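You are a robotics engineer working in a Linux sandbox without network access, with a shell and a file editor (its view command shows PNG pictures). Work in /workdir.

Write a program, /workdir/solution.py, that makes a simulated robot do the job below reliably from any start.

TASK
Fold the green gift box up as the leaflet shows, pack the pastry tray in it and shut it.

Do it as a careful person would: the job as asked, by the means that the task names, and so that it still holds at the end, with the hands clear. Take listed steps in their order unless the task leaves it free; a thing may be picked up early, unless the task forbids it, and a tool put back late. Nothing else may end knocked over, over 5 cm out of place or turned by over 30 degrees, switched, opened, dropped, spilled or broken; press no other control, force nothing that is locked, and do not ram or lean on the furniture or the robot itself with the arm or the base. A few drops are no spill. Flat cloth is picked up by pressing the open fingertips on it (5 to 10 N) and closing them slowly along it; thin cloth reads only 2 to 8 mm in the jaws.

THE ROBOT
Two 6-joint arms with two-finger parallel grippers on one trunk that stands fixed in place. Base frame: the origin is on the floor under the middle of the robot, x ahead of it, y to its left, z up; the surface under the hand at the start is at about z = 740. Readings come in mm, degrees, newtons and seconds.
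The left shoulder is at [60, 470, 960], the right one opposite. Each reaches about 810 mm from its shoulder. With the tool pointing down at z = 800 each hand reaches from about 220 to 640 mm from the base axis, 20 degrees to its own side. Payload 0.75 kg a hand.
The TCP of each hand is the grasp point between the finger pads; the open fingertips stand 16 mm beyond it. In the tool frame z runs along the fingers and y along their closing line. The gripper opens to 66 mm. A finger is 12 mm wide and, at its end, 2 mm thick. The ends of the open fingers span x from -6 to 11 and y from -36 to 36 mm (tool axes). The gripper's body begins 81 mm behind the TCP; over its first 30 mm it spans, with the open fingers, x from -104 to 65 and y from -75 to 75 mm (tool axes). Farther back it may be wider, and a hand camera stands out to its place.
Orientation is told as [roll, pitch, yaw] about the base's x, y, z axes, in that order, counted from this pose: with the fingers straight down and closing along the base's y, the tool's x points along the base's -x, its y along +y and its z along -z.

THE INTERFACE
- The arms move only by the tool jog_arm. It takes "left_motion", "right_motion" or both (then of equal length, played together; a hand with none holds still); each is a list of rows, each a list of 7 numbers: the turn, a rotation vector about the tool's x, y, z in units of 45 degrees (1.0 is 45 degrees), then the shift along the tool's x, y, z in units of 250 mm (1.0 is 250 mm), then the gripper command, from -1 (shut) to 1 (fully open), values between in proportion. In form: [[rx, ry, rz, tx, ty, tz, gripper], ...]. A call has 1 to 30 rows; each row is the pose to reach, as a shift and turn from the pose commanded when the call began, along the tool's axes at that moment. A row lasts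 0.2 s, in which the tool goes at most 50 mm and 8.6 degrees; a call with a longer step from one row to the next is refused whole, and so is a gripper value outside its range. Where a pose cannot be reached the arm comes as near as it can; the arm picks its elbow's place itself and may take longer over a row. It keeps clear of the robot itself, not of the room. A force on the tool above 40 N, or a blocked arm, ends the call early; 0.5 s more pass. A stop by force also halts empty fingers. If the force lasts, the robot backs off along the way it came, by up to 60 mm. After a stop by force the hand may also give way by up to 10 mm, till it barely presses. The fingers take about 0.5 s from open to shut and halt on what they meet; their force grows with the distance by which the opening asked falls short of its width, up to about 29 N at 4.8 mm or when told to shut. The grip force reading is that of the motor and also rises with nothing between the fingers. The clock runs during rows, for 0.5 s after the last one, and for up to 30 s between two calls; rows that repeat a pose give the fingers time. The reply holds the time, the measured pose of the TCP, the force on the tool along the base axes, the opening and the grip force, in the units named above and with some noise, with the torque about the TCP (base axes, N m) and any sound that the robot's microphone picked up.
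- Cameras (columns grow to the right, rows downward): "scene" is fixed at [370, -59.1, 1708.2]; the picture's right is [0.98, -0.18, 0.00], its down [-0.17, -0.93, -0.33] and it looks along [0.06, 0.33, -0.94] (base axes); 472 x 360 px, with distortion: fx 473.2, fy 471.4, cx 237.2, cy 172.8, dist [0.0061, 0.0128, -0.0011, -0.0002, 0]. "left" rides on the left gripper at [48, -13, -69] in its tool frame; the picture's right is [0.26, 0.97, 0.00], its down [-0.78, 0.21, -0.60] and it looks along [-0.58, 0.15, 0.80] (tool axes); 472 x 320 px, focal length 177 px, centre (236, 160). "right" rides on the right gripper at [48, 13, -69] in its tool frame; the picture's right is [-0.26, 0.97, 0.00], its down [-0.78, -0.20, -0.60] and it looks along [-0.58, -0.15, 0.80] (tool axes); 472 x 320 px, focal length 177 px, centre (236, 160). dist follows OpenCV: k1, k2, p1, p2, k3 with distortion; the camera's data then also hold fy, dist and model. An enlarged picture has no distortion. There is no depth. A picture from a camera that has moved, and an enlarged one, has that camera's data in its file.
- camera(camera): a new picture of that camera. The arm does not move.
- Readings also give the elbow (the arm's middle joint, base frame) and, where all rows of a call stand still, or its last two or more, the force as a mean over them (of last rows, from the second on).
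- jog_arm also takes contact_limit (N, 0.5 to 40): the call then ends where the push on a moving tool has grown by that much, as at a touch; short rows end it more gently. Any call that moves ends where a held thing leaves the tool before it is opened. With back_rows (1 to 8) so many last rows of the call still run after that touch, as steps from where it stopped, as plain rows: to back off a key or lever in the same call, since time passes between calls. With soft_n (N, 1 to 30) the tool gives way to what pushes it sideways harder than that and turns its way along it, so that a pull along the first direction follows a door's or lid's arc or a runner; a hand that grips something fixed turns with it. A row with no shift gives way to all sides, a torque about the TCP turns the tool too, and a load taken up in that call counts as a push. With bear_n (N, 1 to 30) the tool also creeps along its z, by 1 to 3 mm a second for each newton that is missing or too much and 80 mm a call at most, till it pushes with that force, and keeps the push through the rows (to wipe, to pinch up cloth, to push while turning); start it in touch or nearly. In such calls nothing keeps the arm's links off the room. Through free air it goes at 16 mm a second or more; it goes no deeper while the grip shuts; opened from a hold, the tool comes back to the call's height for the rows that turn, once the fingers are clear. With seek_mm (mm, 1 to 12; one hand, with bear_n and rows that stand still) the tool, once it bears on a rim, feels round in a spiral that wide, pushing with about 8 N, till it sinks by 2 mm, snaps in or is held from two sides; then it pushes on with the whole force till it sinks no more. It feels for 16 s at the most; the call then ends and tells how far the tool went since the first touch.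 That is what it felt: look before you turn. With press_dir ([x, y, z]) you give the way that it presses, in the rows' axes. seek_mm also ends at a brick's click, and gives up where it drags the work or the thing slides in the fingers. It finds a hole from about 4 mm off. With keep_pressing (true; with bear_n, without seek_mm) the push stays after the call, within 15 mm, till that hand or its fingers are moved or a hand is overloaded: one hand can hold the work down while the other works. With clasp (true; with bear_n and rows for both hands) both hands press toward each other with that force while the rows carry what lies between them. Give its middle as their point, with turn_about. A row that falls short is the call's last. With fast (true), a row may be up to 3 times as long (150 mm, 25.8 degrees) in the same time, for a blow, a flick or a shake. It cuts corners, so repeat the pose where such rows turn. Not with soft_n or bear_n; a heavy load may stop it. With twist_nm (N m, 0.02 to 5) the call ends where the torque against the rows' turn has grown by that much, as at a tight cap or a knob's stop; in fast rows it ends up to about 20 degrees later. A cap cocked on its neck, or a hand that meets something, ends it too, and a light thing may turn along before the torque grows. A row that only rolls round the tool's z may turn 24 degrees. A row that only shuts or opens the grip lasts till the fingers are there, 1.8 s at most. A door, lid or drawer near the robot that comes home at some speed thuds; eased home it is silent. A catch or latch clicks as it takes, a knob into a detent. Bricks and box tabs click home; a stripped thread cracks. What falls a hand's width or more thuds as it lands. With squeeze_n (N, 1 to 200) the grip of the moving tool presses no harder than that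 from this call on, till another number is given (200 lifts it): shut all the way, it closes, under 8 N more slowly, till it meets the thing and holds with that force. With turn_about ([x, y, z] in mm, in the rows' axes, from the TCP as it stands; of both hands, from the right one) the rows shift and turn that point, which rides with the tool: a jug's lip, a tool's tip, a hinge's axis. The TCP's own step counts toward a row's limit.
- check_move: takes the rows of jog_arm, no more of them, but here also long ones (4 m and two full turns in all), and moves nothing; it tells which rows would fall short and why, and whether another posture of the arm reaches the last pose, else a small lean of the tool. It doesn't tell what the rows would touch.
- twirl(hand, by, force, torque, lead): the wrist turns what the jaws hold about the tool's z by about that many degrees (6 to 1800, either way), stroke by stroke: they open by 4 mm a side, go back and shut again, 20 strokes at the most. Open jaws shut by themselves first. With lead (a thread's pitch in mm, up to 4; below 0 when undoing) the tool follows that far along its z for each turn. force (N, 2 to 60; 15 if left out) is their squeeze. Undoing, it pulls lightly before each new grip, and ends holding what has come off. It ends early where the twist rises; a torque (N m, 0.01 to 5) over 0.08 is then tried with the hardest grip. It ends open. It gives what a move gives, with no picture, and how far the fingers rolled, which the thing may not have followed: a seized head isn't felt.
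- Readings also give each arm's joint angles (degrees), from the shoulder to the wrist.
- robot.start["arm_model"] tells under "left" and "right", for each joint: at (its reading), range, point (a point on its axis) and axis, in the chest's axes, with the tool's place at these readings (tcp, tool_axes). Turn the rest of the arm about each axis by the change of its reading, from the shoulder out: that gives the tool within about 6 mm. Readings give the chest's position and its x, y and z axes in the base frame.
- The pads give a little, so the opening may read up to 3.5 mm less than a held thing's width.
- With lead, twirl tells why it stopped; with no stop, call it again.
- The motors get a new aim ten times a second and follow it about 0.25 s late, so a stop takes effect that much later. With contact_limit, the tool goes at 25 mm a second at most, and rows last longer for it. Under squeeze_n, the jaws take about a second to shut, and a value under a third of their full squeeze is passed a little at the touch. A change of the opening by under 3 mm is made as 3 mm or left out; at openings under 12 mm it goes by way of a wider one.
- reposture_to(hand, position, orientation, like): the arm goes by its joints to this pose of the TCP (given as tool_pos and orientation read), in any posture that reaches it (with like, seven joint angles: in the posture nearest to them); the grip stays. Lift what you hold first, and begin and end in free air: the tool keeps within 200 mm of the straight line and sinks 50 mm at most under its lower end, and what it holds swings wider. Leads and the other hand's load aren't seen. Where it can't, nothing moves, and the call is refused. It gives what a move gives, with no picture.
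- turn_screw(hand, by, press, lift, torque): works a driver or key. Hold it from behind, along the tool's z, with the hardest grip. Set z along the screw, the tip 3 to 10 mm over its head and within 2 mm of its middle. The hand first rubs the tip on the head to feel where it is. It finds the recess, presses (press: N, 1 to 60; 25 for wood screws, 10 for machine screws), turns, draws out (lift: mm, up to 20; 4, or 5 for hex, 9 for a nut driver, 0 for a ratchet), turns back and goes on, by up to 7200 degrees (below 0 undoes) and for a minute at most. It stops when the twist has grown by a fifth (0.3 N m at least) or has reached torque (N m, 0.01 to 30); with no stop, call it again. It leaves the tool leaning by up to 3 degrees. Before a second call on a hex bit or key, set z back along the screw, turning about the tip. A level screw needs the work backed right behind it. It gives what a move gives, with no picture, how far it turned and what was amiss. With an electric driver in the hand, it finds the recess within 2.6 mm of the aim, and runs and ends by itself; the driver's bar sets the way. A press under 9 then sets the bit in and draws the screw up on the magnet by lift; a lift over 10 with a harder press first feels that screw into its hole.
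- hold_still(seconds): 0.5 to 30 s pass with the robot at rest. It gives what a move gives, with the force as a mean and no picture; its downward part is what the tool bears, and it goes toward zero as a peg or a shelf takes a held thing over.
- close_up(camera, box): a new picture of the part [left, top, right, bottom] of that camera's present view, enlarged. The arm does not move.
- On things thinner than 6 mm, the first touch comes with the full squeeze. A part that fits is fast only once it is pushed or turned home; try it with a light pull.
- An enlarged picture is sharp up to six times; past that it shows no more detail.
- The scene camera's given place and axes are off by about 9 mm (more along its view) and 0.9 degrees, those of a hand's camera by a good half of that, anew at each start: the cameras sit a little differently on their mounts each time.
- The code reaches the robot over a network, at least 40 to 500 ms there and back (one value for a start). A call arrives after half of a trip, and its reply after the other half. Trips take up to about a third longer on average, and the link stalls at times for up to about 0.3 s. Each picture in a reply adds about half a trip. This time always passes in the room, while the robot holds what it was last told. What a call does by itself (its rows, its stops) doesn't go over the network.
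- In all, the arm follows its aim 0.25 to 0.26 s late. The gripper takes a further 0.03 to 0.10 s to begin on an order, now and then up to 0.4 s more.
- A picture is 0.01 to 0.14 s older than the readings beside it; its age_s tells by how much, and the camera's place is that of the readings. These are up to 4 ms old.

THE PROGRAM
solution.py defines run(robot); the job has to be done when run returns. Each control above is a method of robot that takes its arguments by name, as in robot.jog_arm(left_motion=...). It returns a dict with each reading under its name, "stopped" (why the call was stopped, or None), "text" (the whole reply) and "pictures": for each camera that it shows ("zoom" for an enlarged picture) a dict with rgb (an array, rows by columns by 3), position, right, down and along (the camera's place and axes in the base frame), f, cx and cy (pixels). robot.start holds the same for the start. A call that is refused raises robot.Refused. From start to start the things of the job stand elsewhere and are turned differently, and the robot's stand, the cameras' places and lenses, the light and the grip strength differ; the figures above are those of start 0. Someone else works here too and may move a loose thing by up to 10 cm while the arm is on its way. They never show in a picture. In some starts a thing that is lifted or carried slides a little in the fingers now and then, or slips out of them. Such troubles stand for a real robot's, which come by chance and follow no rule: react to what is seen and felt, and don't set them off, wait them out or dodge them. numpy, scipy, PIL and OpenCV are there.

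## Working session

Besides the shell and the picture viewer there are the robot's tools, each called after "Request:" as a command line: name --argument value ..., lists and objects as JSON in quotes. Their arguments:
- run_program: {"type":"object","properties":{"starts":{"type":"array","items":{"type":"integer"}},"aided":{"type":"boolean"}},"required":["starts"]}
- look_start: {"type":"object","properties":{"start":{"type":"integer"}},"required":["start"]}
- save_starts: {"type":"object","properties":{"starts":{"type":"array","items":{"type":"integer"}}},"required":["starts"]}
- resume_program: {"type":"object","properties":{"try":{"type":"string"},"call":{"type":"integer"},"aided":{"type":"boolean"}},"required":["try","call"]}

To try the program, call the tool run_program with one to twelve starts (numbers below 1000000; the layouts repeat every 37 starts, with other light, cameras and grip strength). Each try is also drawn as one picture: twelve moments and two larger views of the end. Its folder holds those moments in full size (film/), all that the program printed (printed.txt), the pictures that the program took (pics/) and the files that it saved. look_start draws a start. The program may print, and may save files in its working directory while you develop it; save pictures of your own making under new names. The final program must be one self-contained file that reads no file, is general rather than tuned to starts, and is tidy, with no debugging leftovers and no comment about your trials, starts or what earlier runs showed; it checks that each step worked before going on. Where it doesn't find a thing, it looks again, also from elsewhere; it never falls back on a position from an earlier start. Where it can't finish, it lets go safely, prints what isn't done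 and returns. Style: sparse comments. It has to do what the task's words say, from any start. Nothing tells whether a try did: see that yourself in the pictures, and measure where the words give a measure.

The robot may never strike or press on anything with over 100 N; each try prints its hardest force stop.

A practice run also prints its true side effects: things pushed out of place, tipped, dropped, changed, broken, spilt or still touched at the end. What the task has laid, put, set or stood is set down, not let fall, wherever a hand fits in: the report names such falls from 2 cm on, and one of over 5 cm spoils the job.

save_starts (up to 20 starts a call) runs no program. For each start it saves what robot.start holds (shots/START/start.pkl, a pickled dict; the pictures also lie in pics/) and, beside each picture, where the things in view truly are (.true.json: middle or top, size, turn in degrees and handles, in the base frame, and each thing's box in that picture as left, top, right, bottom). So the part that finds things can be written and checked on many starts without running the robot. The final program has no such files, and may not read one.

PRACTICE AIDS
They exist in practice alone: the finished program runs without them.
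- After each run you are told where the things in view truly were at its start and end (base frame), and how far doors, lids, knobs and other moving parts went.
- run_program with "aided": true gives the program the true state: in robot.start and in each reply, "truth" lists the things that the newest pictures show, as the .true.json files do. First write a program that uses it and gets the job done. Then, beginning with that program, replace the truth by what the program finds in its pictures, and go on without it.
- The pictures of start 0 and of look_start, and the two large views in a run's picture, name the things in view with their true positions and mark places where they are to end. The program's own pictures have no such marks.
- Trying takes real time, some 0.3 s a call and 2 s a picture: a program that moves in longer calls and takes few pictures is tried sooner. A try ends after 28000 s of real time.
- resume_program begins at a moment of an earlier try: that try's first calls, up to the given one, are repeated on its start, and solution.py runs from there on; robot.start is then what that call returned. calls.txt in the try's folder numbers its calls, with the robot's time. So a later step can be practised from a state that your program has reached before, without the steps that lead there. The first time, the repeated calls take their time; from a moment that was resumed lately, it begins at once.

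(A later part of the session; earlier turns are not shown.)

```bash
cd /workdir && ls && wc -l src/*.py && cat mkfinal.py && cat mk.sh && grep -nE '.{121,}' src/*.py | cut -c1-220
```

```text
__pycache__
an1.py
an2.py
an3.py
an4.py
cal1.py
cal2.py
d1.py
d10.py
d11.py
d2.py
d3.py
d4.py
d5.py
d5_before.txt
d6.py
d7.py
d8.py
d9.py
dry.py
f1.py
f2.py
geo.py
lg
lib.py
mk.sh
mkfinal.py
mont.py
o1.txt
o2.txt
o21.txt
outl.py
pics
rect.py
replay.py
res.py
rp.py
runs
shots
sl
sm
solution.py
src
src_045
src_046
src_051
src_054
src_056
src_065
src_066
src_074
start0
sub.py
sv.py
t1.py
t10.py
t11.py
t12.py
t13.py
t14.py
t15.py
t16.py
t17.py
t18.py
t19.py
t2.py
t20.py
t21.py
t22.py
t23.py
t24.py
t3.py
t4.py
t5.py
t6.py
t7.py
t8.py
t9.py
top.py
trayviews.pkl
v
   207 src/arm.py
   127 src/arm_old.py
    74 src/dbg.py
     2 src/e.py
     5 src/e2.py
    28 src/e3.py
    35 src/e4.py
     2 src/e_chain.py
   135 src/eyes.py
    11 src/final.py
    39 src/fing.py
   177 src/fold1.py
   151 src/fold2.py
   191 src/fold3.py
    23 src/fold9.py
   354 src/job.py
    76 src/kin.py
   100 src/model.py
   144 src/see.py
     1 src/state.py
    53 src/tray.py
  1935 total
import re, ast
HEAD='''"""Fold the gift box, pack the pastry tray in it and shut it.

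A jointed model of the box is fitted to the green outline in the pictures, and the cameras and arms are
calibrated on the flat blank. One hand holds the box while the other folds. Units: mm, degrees, newtons.
"""
'''
parts=[]
for f in 'kin model see fing arm eyes tray job fold1 fold2 fold3 fold9 final'.split():
    lines=[l for l in open(f'src/{f}.py').read().strip().split('\n') if not re.match(r'\s*(say\(|out\(|TRACE\(|keep_views\(|self\.misfit)',l)]
    parts.append('\n'.join(lines))
text=HEAD+'\n\n\n'.join(parts)+'\n'
open('solution.py','w').write(text)
tree=ast.parse(text)
words=re.findall(r'\w+',text)
for n in ast.walk(tree):
    if isinstance(n,(ast.FunctionDef,ast.ClassDef)) and words.count(n.name)<2 and n.name not in('run','__init__'): print('unused def',n.name)
    if isinstance(n,ast.FunctionDef):
        st={x.id for x in ast.walk(n) if isinstance(x,ast.Name) and isinstance(x.ctx,ast.Store)}|{a.arg for a in n.args.args}
        ld={x.id for x in ast.walk(n) if isinstance(x,ast.Name) and isinstance(x.ctx,ast.Load)}
        if st-ld-{'_','self'}: print('unused local',n.name,st-ld-{'_','self'})
import builtins
defined={x.id for x in ast.walk(tree) if isinstance(x,ast.Name) and isinstance(x.ctx,ast.Store)}|{a.arg for a in ast.walk(tree) if isinstance(a,ast.arg)}|{n.name for n in ast.walk(tree) if isinstance(n,(ast.FunctionDef,ast.ClassDef,ast.ExceptHandler))}|{(a.asname or a.name) for a in ast.walk(tree) if isinstance(a,ast.alias)}|set(dir(builtins))
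print('undefined',{x.id for x in ast.walk(tree) if isinstance(x,ast.Name)}-defined)
for n in tree.body:
    if isinstance(n,ast.Assign):
        for x in ast.walk(n.targets[0]):
            if isinstance(x,ast.Name) and words.count(x.id)<2: print('unused const',x.id)
at=[x for x in ast.walk(tree) if isinstance(x,ast.Attribute)]
print('unused attrs',{x.attr for x in at if isinstance(x.ctx,ast.Store)}-{x.attr for x in at if isinstance(x.ctx,ast.Load)})
print(text.count('\n'),'lines; longest',max(map(len,text.split('\n'))),'; over 130:',sum(len(l)>130 for l in text.split('\n')))
exec(compile(text,'solution','exec'),{})
#!/bin/bash
cd /workdir; for f in kin model see fing arm eyes tray job $(ls src | grep -o '^fold[a-z0-9]*') dbg "$@"; do cat src/$f.py; echo; echo; done > solution.py; python3 -m py_compile solution.py
src/arm.py:181:        self.take(self.robot.reposture_to(hand=arm.name, position=p.tolist(), orientation=to_rpy(axes).tolist(), like=like))
src/arm_old.py:115:                    part = min(1, 49 / max(np.linalg.norm(shift), 1e-9), np.radians(8.5) / max(np.linalg.norm(spun), 1e-9))
src/dbg.py:5:SHORT = {'left wall top': 'Lt', 'right wall top': 'Rt', 'right inner wall': 'Ri', 'right outer wall': 'Ro', 'left inner wall': 'Li', 'left outer wall': 'Lo',
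src/dbg.py:6:         'right front ear': 'RFe', 'right back ear': 'RBe', 'left front ear': 'LFe', 'left back ear': 'LBe', 'front wall': 'F', 'back wall': 'B', 'lid': 'lid',
src/dbg.py:17:    return s + ' ' + ' '.join('%s=%.0f' % (v, T[k]['now']) for k, v in SHORT.items() if k in T and abs(T[k]['now']) > 0.5)
src/dbg.py:20:    keep = lambda o, skip=(): copy.deepcopy({k: v for k, v in vars(o).items() if isinstance(v, PLAIN) and k not in skip})
src/dbg.py:21:    return dict(arms={a.name: keep(a) for a in (job.left, job.right)}, job=keep(job), box=job.box and dict(job.box.state),
src/dbg.py:26:    extra = [l for l in r['text'].split('\n') if 'joints allow' not in l and not l.startswith(('left_', 'right_', 'time', 'chest', 'stop', 'camera', 'picture'))]
src/dbg.py:27:    if extra or r['stopped']: out('   !!', (r['stopped'] or '')[:90], [e.replace('approached as far as the arm can', '')[:150] for e in extra])
src/dbg.py:33:    short = lambda k: SHORT.get(k.replace('top', 'inner') + ' wall') or SHORT.get(k) or SHORT.get(k + ' flap') or SHORT.get(k.replace('wing', 'lid wing')) or k
src/dbg.py:34:    return 'est %.1f,%.1f y%.1f ' % (s['x'], s['y'], s['yaw']) + ' '.join('%s=%.0f' % (short(k), v) for k, v in s.items() if k not in ('x', 'y', 'z', 'yaw') and abs(v) > 0.5)
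src/dbg.py:39:    out('%5.1f %s' % (rig.reply['time'], label), *['%s%s e%s F%s w%.0f' % (a.name[0], loc(a.pose()[0]), loc(a.pose()[0]) - loc(a.aim()[0]), (np.array(rig.reply[a.name + '_wrist_force']) @ job.box.axes()).ro
src/dbg.py:46:        robot.start['pictures'] = {k: dict(st['scene'], rgb=np.zeros((360, 472, 3), np.uint8)) for k in ('scene', 'left', 'right')}
src/dbg.py:56:    VIEWS.append(dict(t=job.rig.reply['time'], names=names, spread=spread, scans=scans, loose=list(job.loose), state=dict(job.box.state), truth=truth(job.rig.reply),
src/dbg.py:57:                      views=[dict(rgb=v.rgb.astype(np.uint8), position=v.p, right=v.R[:, 0], down=v.R[:, 1], along=v.R[:, 2], f=v.f[0], fy=v.f[1], cx=v.c[0], cy=v.c[1]) for v in views]))
src/dbg.py:74:        pickle.dump(dict(start={k: v for k, v in robot.start.items() if k not in ('pictures', 'truth')}, scene=scene, log=LOG), open('log.pkl', 'wb'))
src/e3.py:7:        g.move({L: [(fin(a, r),) for a, r in [(40, 58), (70, 58), (120, 58), (125, 34)]]}, speed=80, rest=1); say(g, 'inside', L)
src/e3.py:11:        g.move({L: [(fin(a, r),) for a, r in [(110, 58), (70, 58), (30, 58), (8, 55), (10, 34)]]}, speed=80, rest=1); say(g, 'outside', L)
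src/e4.py:10:            p = dict(r['pictures']['zoom' if name == 'zoom' else name]); p['name'] = name; p['n'] = len(LOG) - 1; pics.append(p)
src/e4.py:24:                if np.linalg.norm(p + Rq @ TIP - tip) > 0.1 or not (20 < np.degrees(q[4]) < 115) or abs(q[3]) > 1.6 or np.degrees(q[2]) < 30 or np.degrees(q[1]) > 65: continue
src/eyes.py:73:            view = View(self.robot.close_up(camera='scene', box=np.r_[middle - half, middle + half].tolist())['pictures']['zoom'])
src/eyes.py:134:        arms[0].errors, arms[1].errors, self.errors, self.places = x[:15], x[15:30], x[30:36], x[36:].reshape(-1, 3).tolist()
src/fing.py:23:                              - view.sample(shade, shifts + points - 3 * normal), 0.8).mean(1) for points, normal in sides)
src/fold1.py:64:        self.rig.move({worker: [(*edge(0), force(0, -3), 0.3), (*edge(0), force(0, 0), 0.3), (*edge(3), force(3, heft / 3), 0.6)]
src/fold1.py:104:        self.rig.move({worker: [goal(130), goal(110), Goal(goal(85)[0], push=FREE), (crease.at(110, 45),)]}, speed=80, rest=1)
src/fold1.py:131:            self.hold(holder, (146, 0, CARD), hand_axes(leaning(-112, 40), Y), worker, crease.finger(crease.at(60, 0) + 25 * UP, 10), 75)
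src/fold1.py:144:        on_tuck = lambda wall, lid, flap, depth: back.at(WALL, wall) + LID * back.along(lid) + (TUCK - depth) * back.along(flap)
src/fold1.py:145:        self.rig.move({worker: [tuck.finger(tuck.at(TUCK + 9, 0) + UP, 50, 40), tuck.finger(tuck.at(TUCK - 6, 0) + UP / 2, 50, 40)]}, speed=40)
src/fold1.py:146:        self.rig.move({worker: [back.finger(on_tuck(*pose) - 2 * UP, 50, 40) for pose in [(0, 0, 14, 8), (4, 10, 26, 14), (9, 24, 40, 22)]]
src/fold1.py:160:        self.rig.move({worker: [(on_lid(wall0, lid0, 84), back.hand(90 - lid0)), Goal(time=0.4), Goal(grip=0)]}, speed=80, rest=2)
src/fold1.py:165:            return on_lid(wall, lid, 84), back.hand(90 - lid), 0, -np.interp(wall, [23, 70, 130, 150], [1, 5, 5, 10]) * back.along(lid)
src/fold1.py:174:        self.rig.move({worker: [(on_lid(90, 60, 84), back.hand(30)), Goal(grip=40), (on_lid(90, 60, 175),)]}, speed=90, rest=1)
src/fold2.py:14:        back = UP + np.interp(angle, [20, 110], [1, out]) * self.outward(side) + np.interp(angle, [70, 130], [0, forth]) * crease.up
src/fold2.py:29:                self.hold(holder, (-12, -40 * SIDES[side], CARD), self.crease(side + ' outer').hand(-20), worker, outside, 85)
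src/fold2.py:31:            self.rig.move({worker: [self.ear_goal(side, wall, a) for a in (0, 20, 40, 60, 80, 100, 120, 135, 148)]}, speed=60, rest=15)
src/fold2.py:116:        stages = [(0, 18, 45, 50, 0), (12, 25, 38, 50, 0), (30, 35, 33, 52, 25), (50, 50, 34, 55, 48), (65, 70, 35, 55, 58),
src/fold2.py:121:        self.rig.move({worker: [goal(90, 160, 47), (outer.at(11, 90, -3.4), outer.hand(-4), 0, -6 * UP)]}, speed=30, rest=4)
src/fold2.py:139:        self.box.state.update({f'{side} {name}': 90 for name in ('outer', 'top', 'front ear', 'back ear')}, front=89, back=89)
src/fold3.py:11:        card = lambda us, vs, height: view.sample(view.green, view.project([[self.box.at(u, v, height) for u in us] for v in vs])) > 0.1
src/fold3.py:41:        self.rig.move({arm: [over(180, 70), over(-slid, 70), Goal(*over(-slid, 62), time=0.4), Goal(*over(-slid, 15), time=0.8)]})
src/fold3.py:116:            R = self.oblique(lid.along(angle + tuck), lid.along(angle + tuck + 90), 'left', np.interp(tuck, [0, 80], [0.45, 0.9]))
src/fold3.py:164:                lean, width, push = angle - 90 + tuck / 2, np.linalg.norm(front - rear), np.interp(tuck, [65, 110], [0, 3.5])
src/fold3.py:183:        self.rig.move({worker: [goal(70, 27, 0, 45), goal(80, 22, 0, 50), goal(90, 18, 0, 50), Goal(push=-8 * UP)]}, speed=40, rest=20)
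src/fold9.py:17:    steps = [('find the box', job.look_round), ('clear the tray away', job.clear_tray), ('lay the blank out', job.lay_out),
src/job.py:68:            if arm not in goals and all(arm.posture(np.r_[tip[:2], z], R) is not None for z in (tip[2], max(tip[2], TABLE + 100))):
src/job.py:134:        self.rig.travel({arm: (np.r_[tip[:2], max(tip[2], TABLE + height)], R, grip) for arm, (tip, R, grip) in goals.items()}, height, 1)
src/job.py:267:                R = hand_axes(leaning(toward, lean) + np.interp(tip[0], [210, 295], [0.45, 0]) * X, sign * turn(UP, place[2]) @ Y)
src/job.py:349:            goals = [(arm.aim()[0] * (1 - k) + k * (tip + 18 * UP), turn(UP, k * angle) @ arm.aim()[1]) for k in (0.5, 1)]
src/see.py:101:    near, far = (view.sample(mask, pixels[:, None] + np.array([k, 2 * k])[:, None] * normals[:, None]) for k in (1.8, -1.8))
src/see.py:133:            return np.concatenate([((view.project(rim_points(frames, pose[0])[0][index], pose) - pixels) * normals).sum(1)
src/state.py:1:STATE = b'eJzNOnlcVNX+bIOyKIppWC7jc+MZjLMxgFL3KuUQKCKJC4Y4MHe4Mw4zw8wdFnPrtSA4Kurk07IVzTR/pGmW1Xt3tFWT0qy0zfi5kKQCapr6KN+595xzZxfz936fz5s/5i7nu2/n3HO+SyOeeWtsCP9b5Ex0hFqd3KWHjTFbLJTWmeuIYKhqxjnralhICKMvp8a
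src/tray.py:7:    a, b, _ = (np.dstack([*np.meshgrid(steps, steps, indexing='ij'), 0 * np.outer(steps, steps)]) @ turn(UP, yaw)).transpose(2, 0, 1)
src/tray.py:32:            (np.abs(total(shade ** 2, mask) - s * s / n) + 0.002 * n) * (np.abs(total(known, pattern ** 2) - p * p / n) + 1))
```

```bash
cd /workdir && cp -r src src_075 && cat src/kin.py src/model.py src/see.py src/fing.py
```

```text
import re
from collections import namedtuple
from contextlib import suppress
from functools import partial
from itertools import product

import cv2
import numpy as np
from scipy.spatial.transform import Rotation

DOWN = np.diag([-1.0, 1.0, -1.0])
JOINTS = [0, 1, 3, 4, 5, 6]


def rot(v):
    return Rotation.from_rotvec(v).as_matrix()


def rotvec(R):
    return Rotation.from_matrix(R).as_rotvec()


def turn(axis, degrees):
    return rot(np.radians(degrees) * unit(axis))


def unit(v):
    v = np.asarray(v, float)
    return v / np.linalg.norm(v)


def from_rpy(angles):
    return Rotation.from_euler('xyz', angles, degrees=True).as_matrix() @ DOWN


def to_rpy(R):
    return Rotation.from_matrix(R @ DOWN).as_euler('xyz', degrees=True)


class Chain:
    """Forward and inverse kinematics of one arm, in the base frame."""

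    def __init__(self, model, chest):
        self.at = np.radians(model['at'])[JOINTS]
        self.range = np.radians(model['range'])[JOINTS]
        self.points = np.array(model['point'])[JOINTS] + chest
        self.axes = np.array([unit(model['axis'][j]) for j in JOINTS])
        self.tcp = np.array(model['tcp']) + chest
        self.tool = Rotation.from_matrix(np.array(model['tool_axes']).T).as_matrix()
        self.skew = [np.cross(np.eye(3), a) for a in self.axes]

    def links(self, q):
        R, t, points, axes = np.eye(3), np.zeros(3), [], []
        for p, a, K, d in zip(self.points, self.axes, self.skew, q - self.at):
            points.append(R @ p + t)
            axes.append(R @ a)
            step = np.eye(3) + np.sin(d) * K + (1 - np.cos(d)) * K @ K
            t = t + R @ (p - step @ p)
            R = R @ step
        return R @ self.tcp + t, R @ self.tool, np.array(points), np.array(axes)

    def pose(self, q):
        return self.links(q)[:2]

    def solve(self, p, R, q):
        q = np.array(q, float)
        scale = np.array([1, 1, 1, 200, 200, 200.0])
        for _ in range(40):
            tcp, tool, points, axes = self.links(q)
            error = np.r_[p - tcp, rotvec(R @ tool.T)] * scale
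            if np.abs(error).max() < 0.005:
                break
            J = np.vstack([np.cross(axes, tcp - points).T, axes.T]) * scale[:, None]
            step = np.linalg.solve(J.T @ J + 4 * np.eye(6), J.T @ error)
            q += step * min(1, 0.35 / np.abs(step).max())
        return q
CARD = 2.6
SIDES = {'left': 1, 'right': -1}
PLACE = ['x', 'y', 'yaw']


def mirrored(half):
    return half + [(u, -v) for u, v in half[::-1]]


def make_panels():
    """name: (parent, point on the crease, crease axis, outline), flat; u points to the lid, v to the left."""
    notch = [(-106.4, 11.6), (-101.2, 9.7), (-97.2, 5.9), (-95.7, 1)]
    tuck = [(206.2, 72.2), (232, 72.2), (240.7, 70.7), (247.7, 66.3), (253.2, 58.5), (254.9, 49)]
    ear = [(55, 85), (55, 128), (59, 132), (88.5, 132), (102.7, 107), (104, 85)]
    wing = [(109.8, 77), (110.7, 85), (113.3, 90.7), (119.7, 99.4), (129.6, 108.5), (141.6, 117),
            (151.7, 122.5), (183, 122.5), (199.5, 77)]
    panels = {
        'base': (None, (0, 0), (0, 1), mirrored([(-51.5, 88.2), (51.5, 88.2)])),
        'front': ('base', (-51.5, 0), (0, 1), mirrored([(-51.5, 85), (-106.4, 85)] + notch)),
        'back': ('base', (51.5, 0), (0, -1), mirrored([(51.5, 85), (106.5, 85)])),
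        'lid': ('back', (106.5, 0), (0, -1), mirrored([(106.5, 77.4), (206.2, 77.4)])),
        'tuck': ('lid', (206.2, 0), (0, -1), mirrored(tuck))}
    for side, s in SIDES.items():
        strip = lambda u0, v0, u1, v1: [(-u0, v0), (-u1, v1), (u1, v1), (u0, v0)]
        for name, parent, at, outline in [
                ('front ear', 'front', 85, [(-u, v) for u, v in ear]), ('back ear', 'back', 85, ear),
                ('wing', 'lid', 77, wing), ('outer', 'base', 88.2, strip(52.9, 88.2, 52.7, 143.3)),
                ('top', side + ' outer', 143.3, strip(48.8, 143.3, 48.4, 150.1)),
                ('inner', side + ' top', 150.1, strip(48.4, 150.1, 45.4, 202.8))]:
            panels[f'{side} {name}'] = (parent, (0, s * at), (s, 0), [(u, s * v) for u, v in outline])
    return {name: (parent, np.array([*at, 0.0]), np.array([*axis, 0.0]), np.array([[*p, 0.0] for p in outline]))
            for name, (parent, at, axis, outline) in panels.items()}


PANELS = make_panels()
RANGES = {'front': (0, 110), 'back': (0, 110), 'lid': (-60, 90), 'tuck': (0, 110),
          'ear': (-40, 110), 'wing': (0, 110), 'outer': (0, 70), 'top': (0, 70)}


class Box:
    """The box's place on the table and its crease angles in degrees."""

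    def __init__(self, x, y, yaw):
        self.state = {'x': x, 'y': y, 'yaw': yaw}
        self.state.update({name: 0.0 for name in PANELS if name != 'base' and not name.endswith('inner')})

    def frames(self, state=None):
        s = state or self.state
        frames = {'base': (turn(UP, s['yaw']), np.array([s['x'], s['y'], TABLE + CARD / 2]))}
        for name, (parent, at, axis, _) in PANELS.items():
            if parent:
                R, t = frames[parent]
                c, n = np.cos(a := np.radians(s[name.replace('inner', 'top')])), np.sin(a)
                step = c * np.eye(3) + n * np.cross(np.eye(3), axis) + (1 - c) * np.outer(axis, axis)
                frames[name] = R @ step, t + R @ (at - step @ at)
        return frames

    def place(self):
        return np.array([self.state[name] for name in PLACE], float)

    def put(self, place):
        self.state.update(zip(PLACE, place))

    def corners(self):
        return np.vstack([PANELS[name][3] @ R.T + t for name, (R, t) in self.frames().items()])

    def axes(self):
        return turn(UP, self.state['yaw'])

    def at(self, u, v, height):
        """A point in the frame of the box, this high over the table."""
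        return np.array([self.state['x'], self.state['y'], TABLE]) + self.axes() @ [u, v, height]

    def standing(self, side):
        return self.state[side + ' outer'] == 90

    def fixed(self, name):
        """Whether a side wall that has been rolled over holds this crease."""
        if name in ('front', 'back'):
            return any(map(self.standing, SIDES))
        return name.endswith(('outer', 'top', 'ear')) and self.standing(name.split()[0])

    def fit(self, views, creases=(), spread=8, drift=8):
        """Fit the place and these creases to the edges in the views, and tell how many points match."""
        creases = [name for name in dict.fromkeys(creases) if not self.fixed(name)]
        names, spread = PLACE + creases, [drift, drift, drift / 3] + [spread] * len(creases)
        scene = lambda x: (self.frames({**self.state, **dict(zip(names, x))}), [(view.p, view.R) for view in views])
        x, count, _ = fit_edges(views, scene, [self.state[name] for name in names], spread, [16, 10, 6, 4, 3])
        self.state.update(zip(names, x))
        return count

    def scan(self, views, names):
        """Try these creases at all angles, and take those that cover the seen card clearly better."""
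        names = [name for name in names if name.endswith(('outer', 'top')) or not self.fixed(name)]
        cover = lambda state: sum(view.card[silhouette(view, self.frames(state)) > 0].sum() for view in views)
        grids = [range(low, high + 1, 10) for low, high in (RANGES[name.split()[-1]] for name in names)]
        options = [{**self.state, **dict(zip(names, angles))} for angles in (*product(*grids), [90] * len(names))]
        covers = [cover(option) for option in options]
        if max(covers) > cover(self.state) + 150 + min(0.1 * np.ptp(covers), 400):
            self.state = options[np.argmax(covers)]
PIXEL = 0.5


class View:
    """A picture and its pinhole camera. card is 1 on green card, 0 on the dark robot and -1 elsewhere."""

    def __init__(self, picture):
        self.rgb = np.asarray(picture['rgb'], np.float32)
        self.p = np.array(picture['position'], float)
        self.R = Rotation.from_matrix(np.array([picture[k] for k in ('right', 'down', 'along')]).T).as_matrix()
        self.f = np.array([picture['f'], picture.get('fy', picture['f'])])
        self.c = np.array([picture['cx'], picture['cy']])
        red, green, _ = cv2.GaussianBlur(self.rgb, (0, 0), 0.6).transpose(2, 0, 1)
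        pale = (red > 0.6 * np.percentile(red, 98)) & (red > 0.85 * green) & (red < 1.5 * green)
        if pale.mean() > 0.02:
            red = red * np.median(green[pale] / red[pale]) * 1.1
        self.tint, self.light = green - red, green + red
        self.green = self.tint / (self.light + 12)
        lit = self.light > 0.4 * np.percentile(self.light, 95)
        card = cv2.morphologyEx(np.uint8(self.green > 0.1), cv2.MORPH_CLOSE, np.ones((5, 5)))
        self.card = np.where(card, 1, -1.0 * lit).astype(np.float32)
        self.size = np.array(self.tint.shape[::-1])

    def project(self, points, pose=None):
        p, R = pose or (self.p, self.R)
        local = (np.asarray(points) - p) @ R
        return self.c + self.f * local[..., :2] / np.maximum(local[..., 2:], 5)

    def on_plane(self, pixels, z):
        rays = (np.asarray(pixels, float) - self.c) / self.f @ self.R.T[:2] + self.R[:, 2]
        return self.p + rays * (z - self.p[2]) / rays[..., 2:]

    def sample(self, image, pixels):
        pixels = np.asarray(pixels, np.float32) - PIXEL
        return cv2.remap(image, pixels[..., 0], pixels[..., 1], cv2.INTER_LINEAR, borderMode=cv2.BORDER_REPLICATE)

    def holds(self, pixels, margin=3):
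        return ((pixels > margin) & (pixels < self.size - margin)).all(-1)

    def edges(self, pixels, normals, reach):
        """How far along each normal the green card gives way to the lighter table, and where it does at all."""
        steps = np.arange(-reach - 4, reach + 4.1, 0.5)
        line = pixels[:, None] + steps[:, None] * normals[:, None]
        green, tint, light = (self.sample(image, line) for image in (self.green, self.tint, self.light))
        inner, outer = slice(0, -12), slice(12, None)
        drop = tint[:, 4:-8] - tint[:, 8:-4]
        fine = (green[:, inner] > 0.12) & (green[:, outer] < 0.06) & (light[:, outer] > 1.1 * light[:, inner])
        fine &= self.holds(line[:, inner], 1) & self.holds(line[:, outer], 1)
        score = np.where(fine, drop, 0) / (1 + (steps[6:-6] / reach) ** 2)
        best = score.argmax(1)
        rows = np.arange(len(pixels))[:, None]
        window = tint[rows, best[:, None] + np.arange(13)]
        share = np.clip((window - window[:, -1:]) / np.maximum(window[:, :1] - window[:, -1:], 1), 0, 1)
        return steps[best] + 0.5 * (share.sum(1) - 0.5), score.max(1) > 0


def make_samples(spacing=4):
    samples = []
    for index, (_, _, _, outline) in enumerate(PANELS.values()):
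        for a, b in zip(outline, np.roll(outline, -1, 0)):
            count = max(1, round(np.linalg.norm(b - a) / spacing))
            samples += [(index, *(a + (b - a) * (k + 0.5) / count), *unit(b - a)) for k in range(count)]
    samples = np.array(samples)
    return samples[:, 0].astype(int), samples[:, 1:4], samples[:, 4:]


OWNER, RIM, RUN = make_samples()


def rim_points(frames, eye):
    """The rim samples and their directions, on the face of each panel that the eye sees."""
    R, t = (np.array(part)[OWNER] for part in zip(*frames.values()))
    points = np.einsum('nij,nj->ni', R, RIM) + t
    face = np.clip(8 * (R[:, :, 2] * (eye - points)).sum(1) / np.linalg.norm(eye - points, axis=1), -1, 1)
    return points + CARD / 2 * face[:, None] * R[:, :, 2], np.einsum('nij,nj->ni', R, RUN)


def silhouette(view, frames, pose=None):
    mask = np.zeros(view.tint.shape, np.uint8)
    eye, axes = pose or (view.p, view.R)
    for name, (R, t) in frames.items():
        corners = PANELS[name][3] @ R.T + t
        corners += CARD / 2 * R[:, 2] * np.sign(R[:, 2] @ (eye - corners[0]))
        depth = (corners - eye) @ axes[:, 2] - 8
        kept = []
        for a, b, da, db in zip(corners, np.roll(corners, -1, 0), depth, np.roll(depth, -1)):
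            kept += [a] * int(da > 0) + [a + (b - a) * da / (da - db or 1)] * int(da * db < 0)
        if kept:
            cv2.fillPoly(mask, [np.round((view.project(kept, pose) - PIXEL) * 16).astype(np.int32)], 1, shift=4)
    return mask


def outline(view, frames, pose=None):
    """Indices, pixels and outward normals of the rim samples that lie on the silhouette."""
    eye, axes = pose or (view.p, view.R)
    points, runs = rim_points(frames, eye)
    pixels = view.project(points, pose)
    normals = (view.project(points + 0.1 * runs, pose) - pixels) @ [[0, 1], [-1, 0]]
    normals /= np.linalg.norm(normals, axis=1, keepdims=True) + 1e-9
    mask = silhouette(view, frames, pose)
    near, far = (view.sample(mask, pixels[:, None] + np.array([k, 2 * k])[:, None] * normals[:, None]) for k in (1.8, -1.8))
    normals[near[:, 0] > far[:, 0]] *= -1
    keep = (near[:, 0] != far[:, 0]) & (np.minimum(near[:, 1], far[:, 1]) == 0) & view.holds(pixels)
    keep &= (points - eye) @ axes[:, 2] > 20
    return np.flatnonzero(keep), pixels[keep], normals[keep]


def agreement(views, frames, credit=0):
    """The share of the unhidden outline at which the green card does end, with so many points taken on trust."""
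    good, bad = credit, 0
    for view in views:
        _, pixels, normals = outline(view, frames)
        if len(pixels):
            inside, outside = view.sample(view.card, pixels[:, None] + np.array([[-4], [4]]) * normals[:, None]).T
            good += ((inside > 0) & (outside < 0)).sum()
            bad += ((inside < 0) | (outside > 0)).sum()
    return good / (good + bad + 5)


def fit_edges(views, scene, x, spread, reaches):
    """Fit x so that scene(x), which gives the panel frames and a pose for each view, meets the seen edges."""
    x0, x, spread = np.array(x, float), np.array(x, float), np.array(spread, float)
    for reach in reaches:
        frames, poses = scene(x)
        found = []
        for view, pose in zip(views, poses):
            index, pixels, normals = outline(view, frames, pose)
            gap, seen = view.edges(pixels, normals, reach) if len(index) else (np.zeros(0), np.zeros(0, bool))
            found.append((index[seen], (pixels + gap[:, None] * normals)[seen], normals[seen]))

        def misses(x):
            frames, poses = scene(x)
            return np.concatenate([((view.project(rim_points(frames, pose[0])[0][index], pose) - pixels) * normals).sum(1)
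                                   for view, pose, (index, pixels, normals) in zip(views, poses, found)])

        miss = misses(x)
        J = np.array([(misses(x + 0.01 * d) - miss) / 0.01 for d in np.diag(spread)]).T
        step, noise = np.zeros(len(x)), max(0.5, reach / 5)
        for scale in (3 * noise, 1.5 * noise, noise, noise):
            weight = 1 / (1 + ((miss + J @ step) / scale) ** 2) ** 2 / (3 * noise) ** 2
            info = J.T @ (weight[:, None] * J) + np.eye(len(x))
            step = -np.linalg.solve(info, J.T @ (weight * miss) + (x - x0) / spread)
        x = x + step * spread
    return x, int((np.abs(miss + J @ step) < 1.2).sum()), info / np.outer(spread, spread)
MOUNT = {side: (np.array([48.5, -13.0 * s, -69.0]),
                Rotation.from_matrix(np.array([[0.256 * s, 0.967, 0], [-0.7755, 0.205 * s, -0.597],
                                               [-0.577, 0.153 * s, 0.802]]).T).as_matrix())
         for side, s in SIDES.items()}
FINGER = np.array([[14.5, 6.0, 0.0], [8.4, 0.0, 16.4], [-1.8, 0.0, 16.4], [-8.5, 0.0, 0.0]])


def finger_points(width, sign):
    return (FINGER + [0, width / 2, 0]) * [1, sign, 1]


def finger_corners(view, hand, width, sign):
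    """Pixels of the two corners of one fingertip in its own hand's camera, or None."""
    guess = view.project(finger_points(width, sign), MOUNT[hand])
    shade = np.log(cv2.GaussianBlur(view.rgb[..., 1], (0, 0), 0.6) + 10)
    share = np.linspace(0.15, 0.85, 12)[:, None]
    sides = []
    for a, b in zip(guess, guess[1:]):
        normal = unit(b - a) @ [[0, 1], [-1, 0]] * sign
        sides.append((a + share * (b - a), normal))
    shifts = np.mgrid[-24:25, -24:25].reshape(2, -1).T[:, None]
    contrast = sum(np.minimum(view.sample(shade, shifts + points + 3 * normal)
                              - view.sample(shade, shifts + points - 3 * normal), 0.8).mean(1) for points, normal in sides)
    if contrast.max() < 1.2:
        return None
    lines, steps = [], np.arange(-5, 5.1, 0.25)
    for points, normal in sides:
        points = points + shifts[contrast.argmax()]
        for _ in range(2):
            profile = view.sample(view.rgb[..., 1], points[:, None] + steps[:, None] * normal)
            low, high = profile[:, :5].mean(1, keepdims=True), profile[:, -5:].mean(1, keepdims=True)
            gap = 5.125 - 0.25 * np.clip((profile - low) / np.maximum(high - low, 1), 0, 1).sum(1)
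            index = np.arange(len(gap)) - 5.5
            slope = np.median((gap[6:] - gap[:6]) / 6)
            points = points + (np.median(gap - slope * index) + slope * index)[:, None] * normal
        lines.append(np.cross([*points[0], 1], [*points[-1], 1]))
    corners = np.array([np.cross(a, b) for a, b in zip(lines, lines[1:])])
    corners = corners[:, :2] / corners[:, 2:]
    return corners if np.linalg.norm(np.diff(corners - guess[1:3], axis=0)) < 4.5 else None
```

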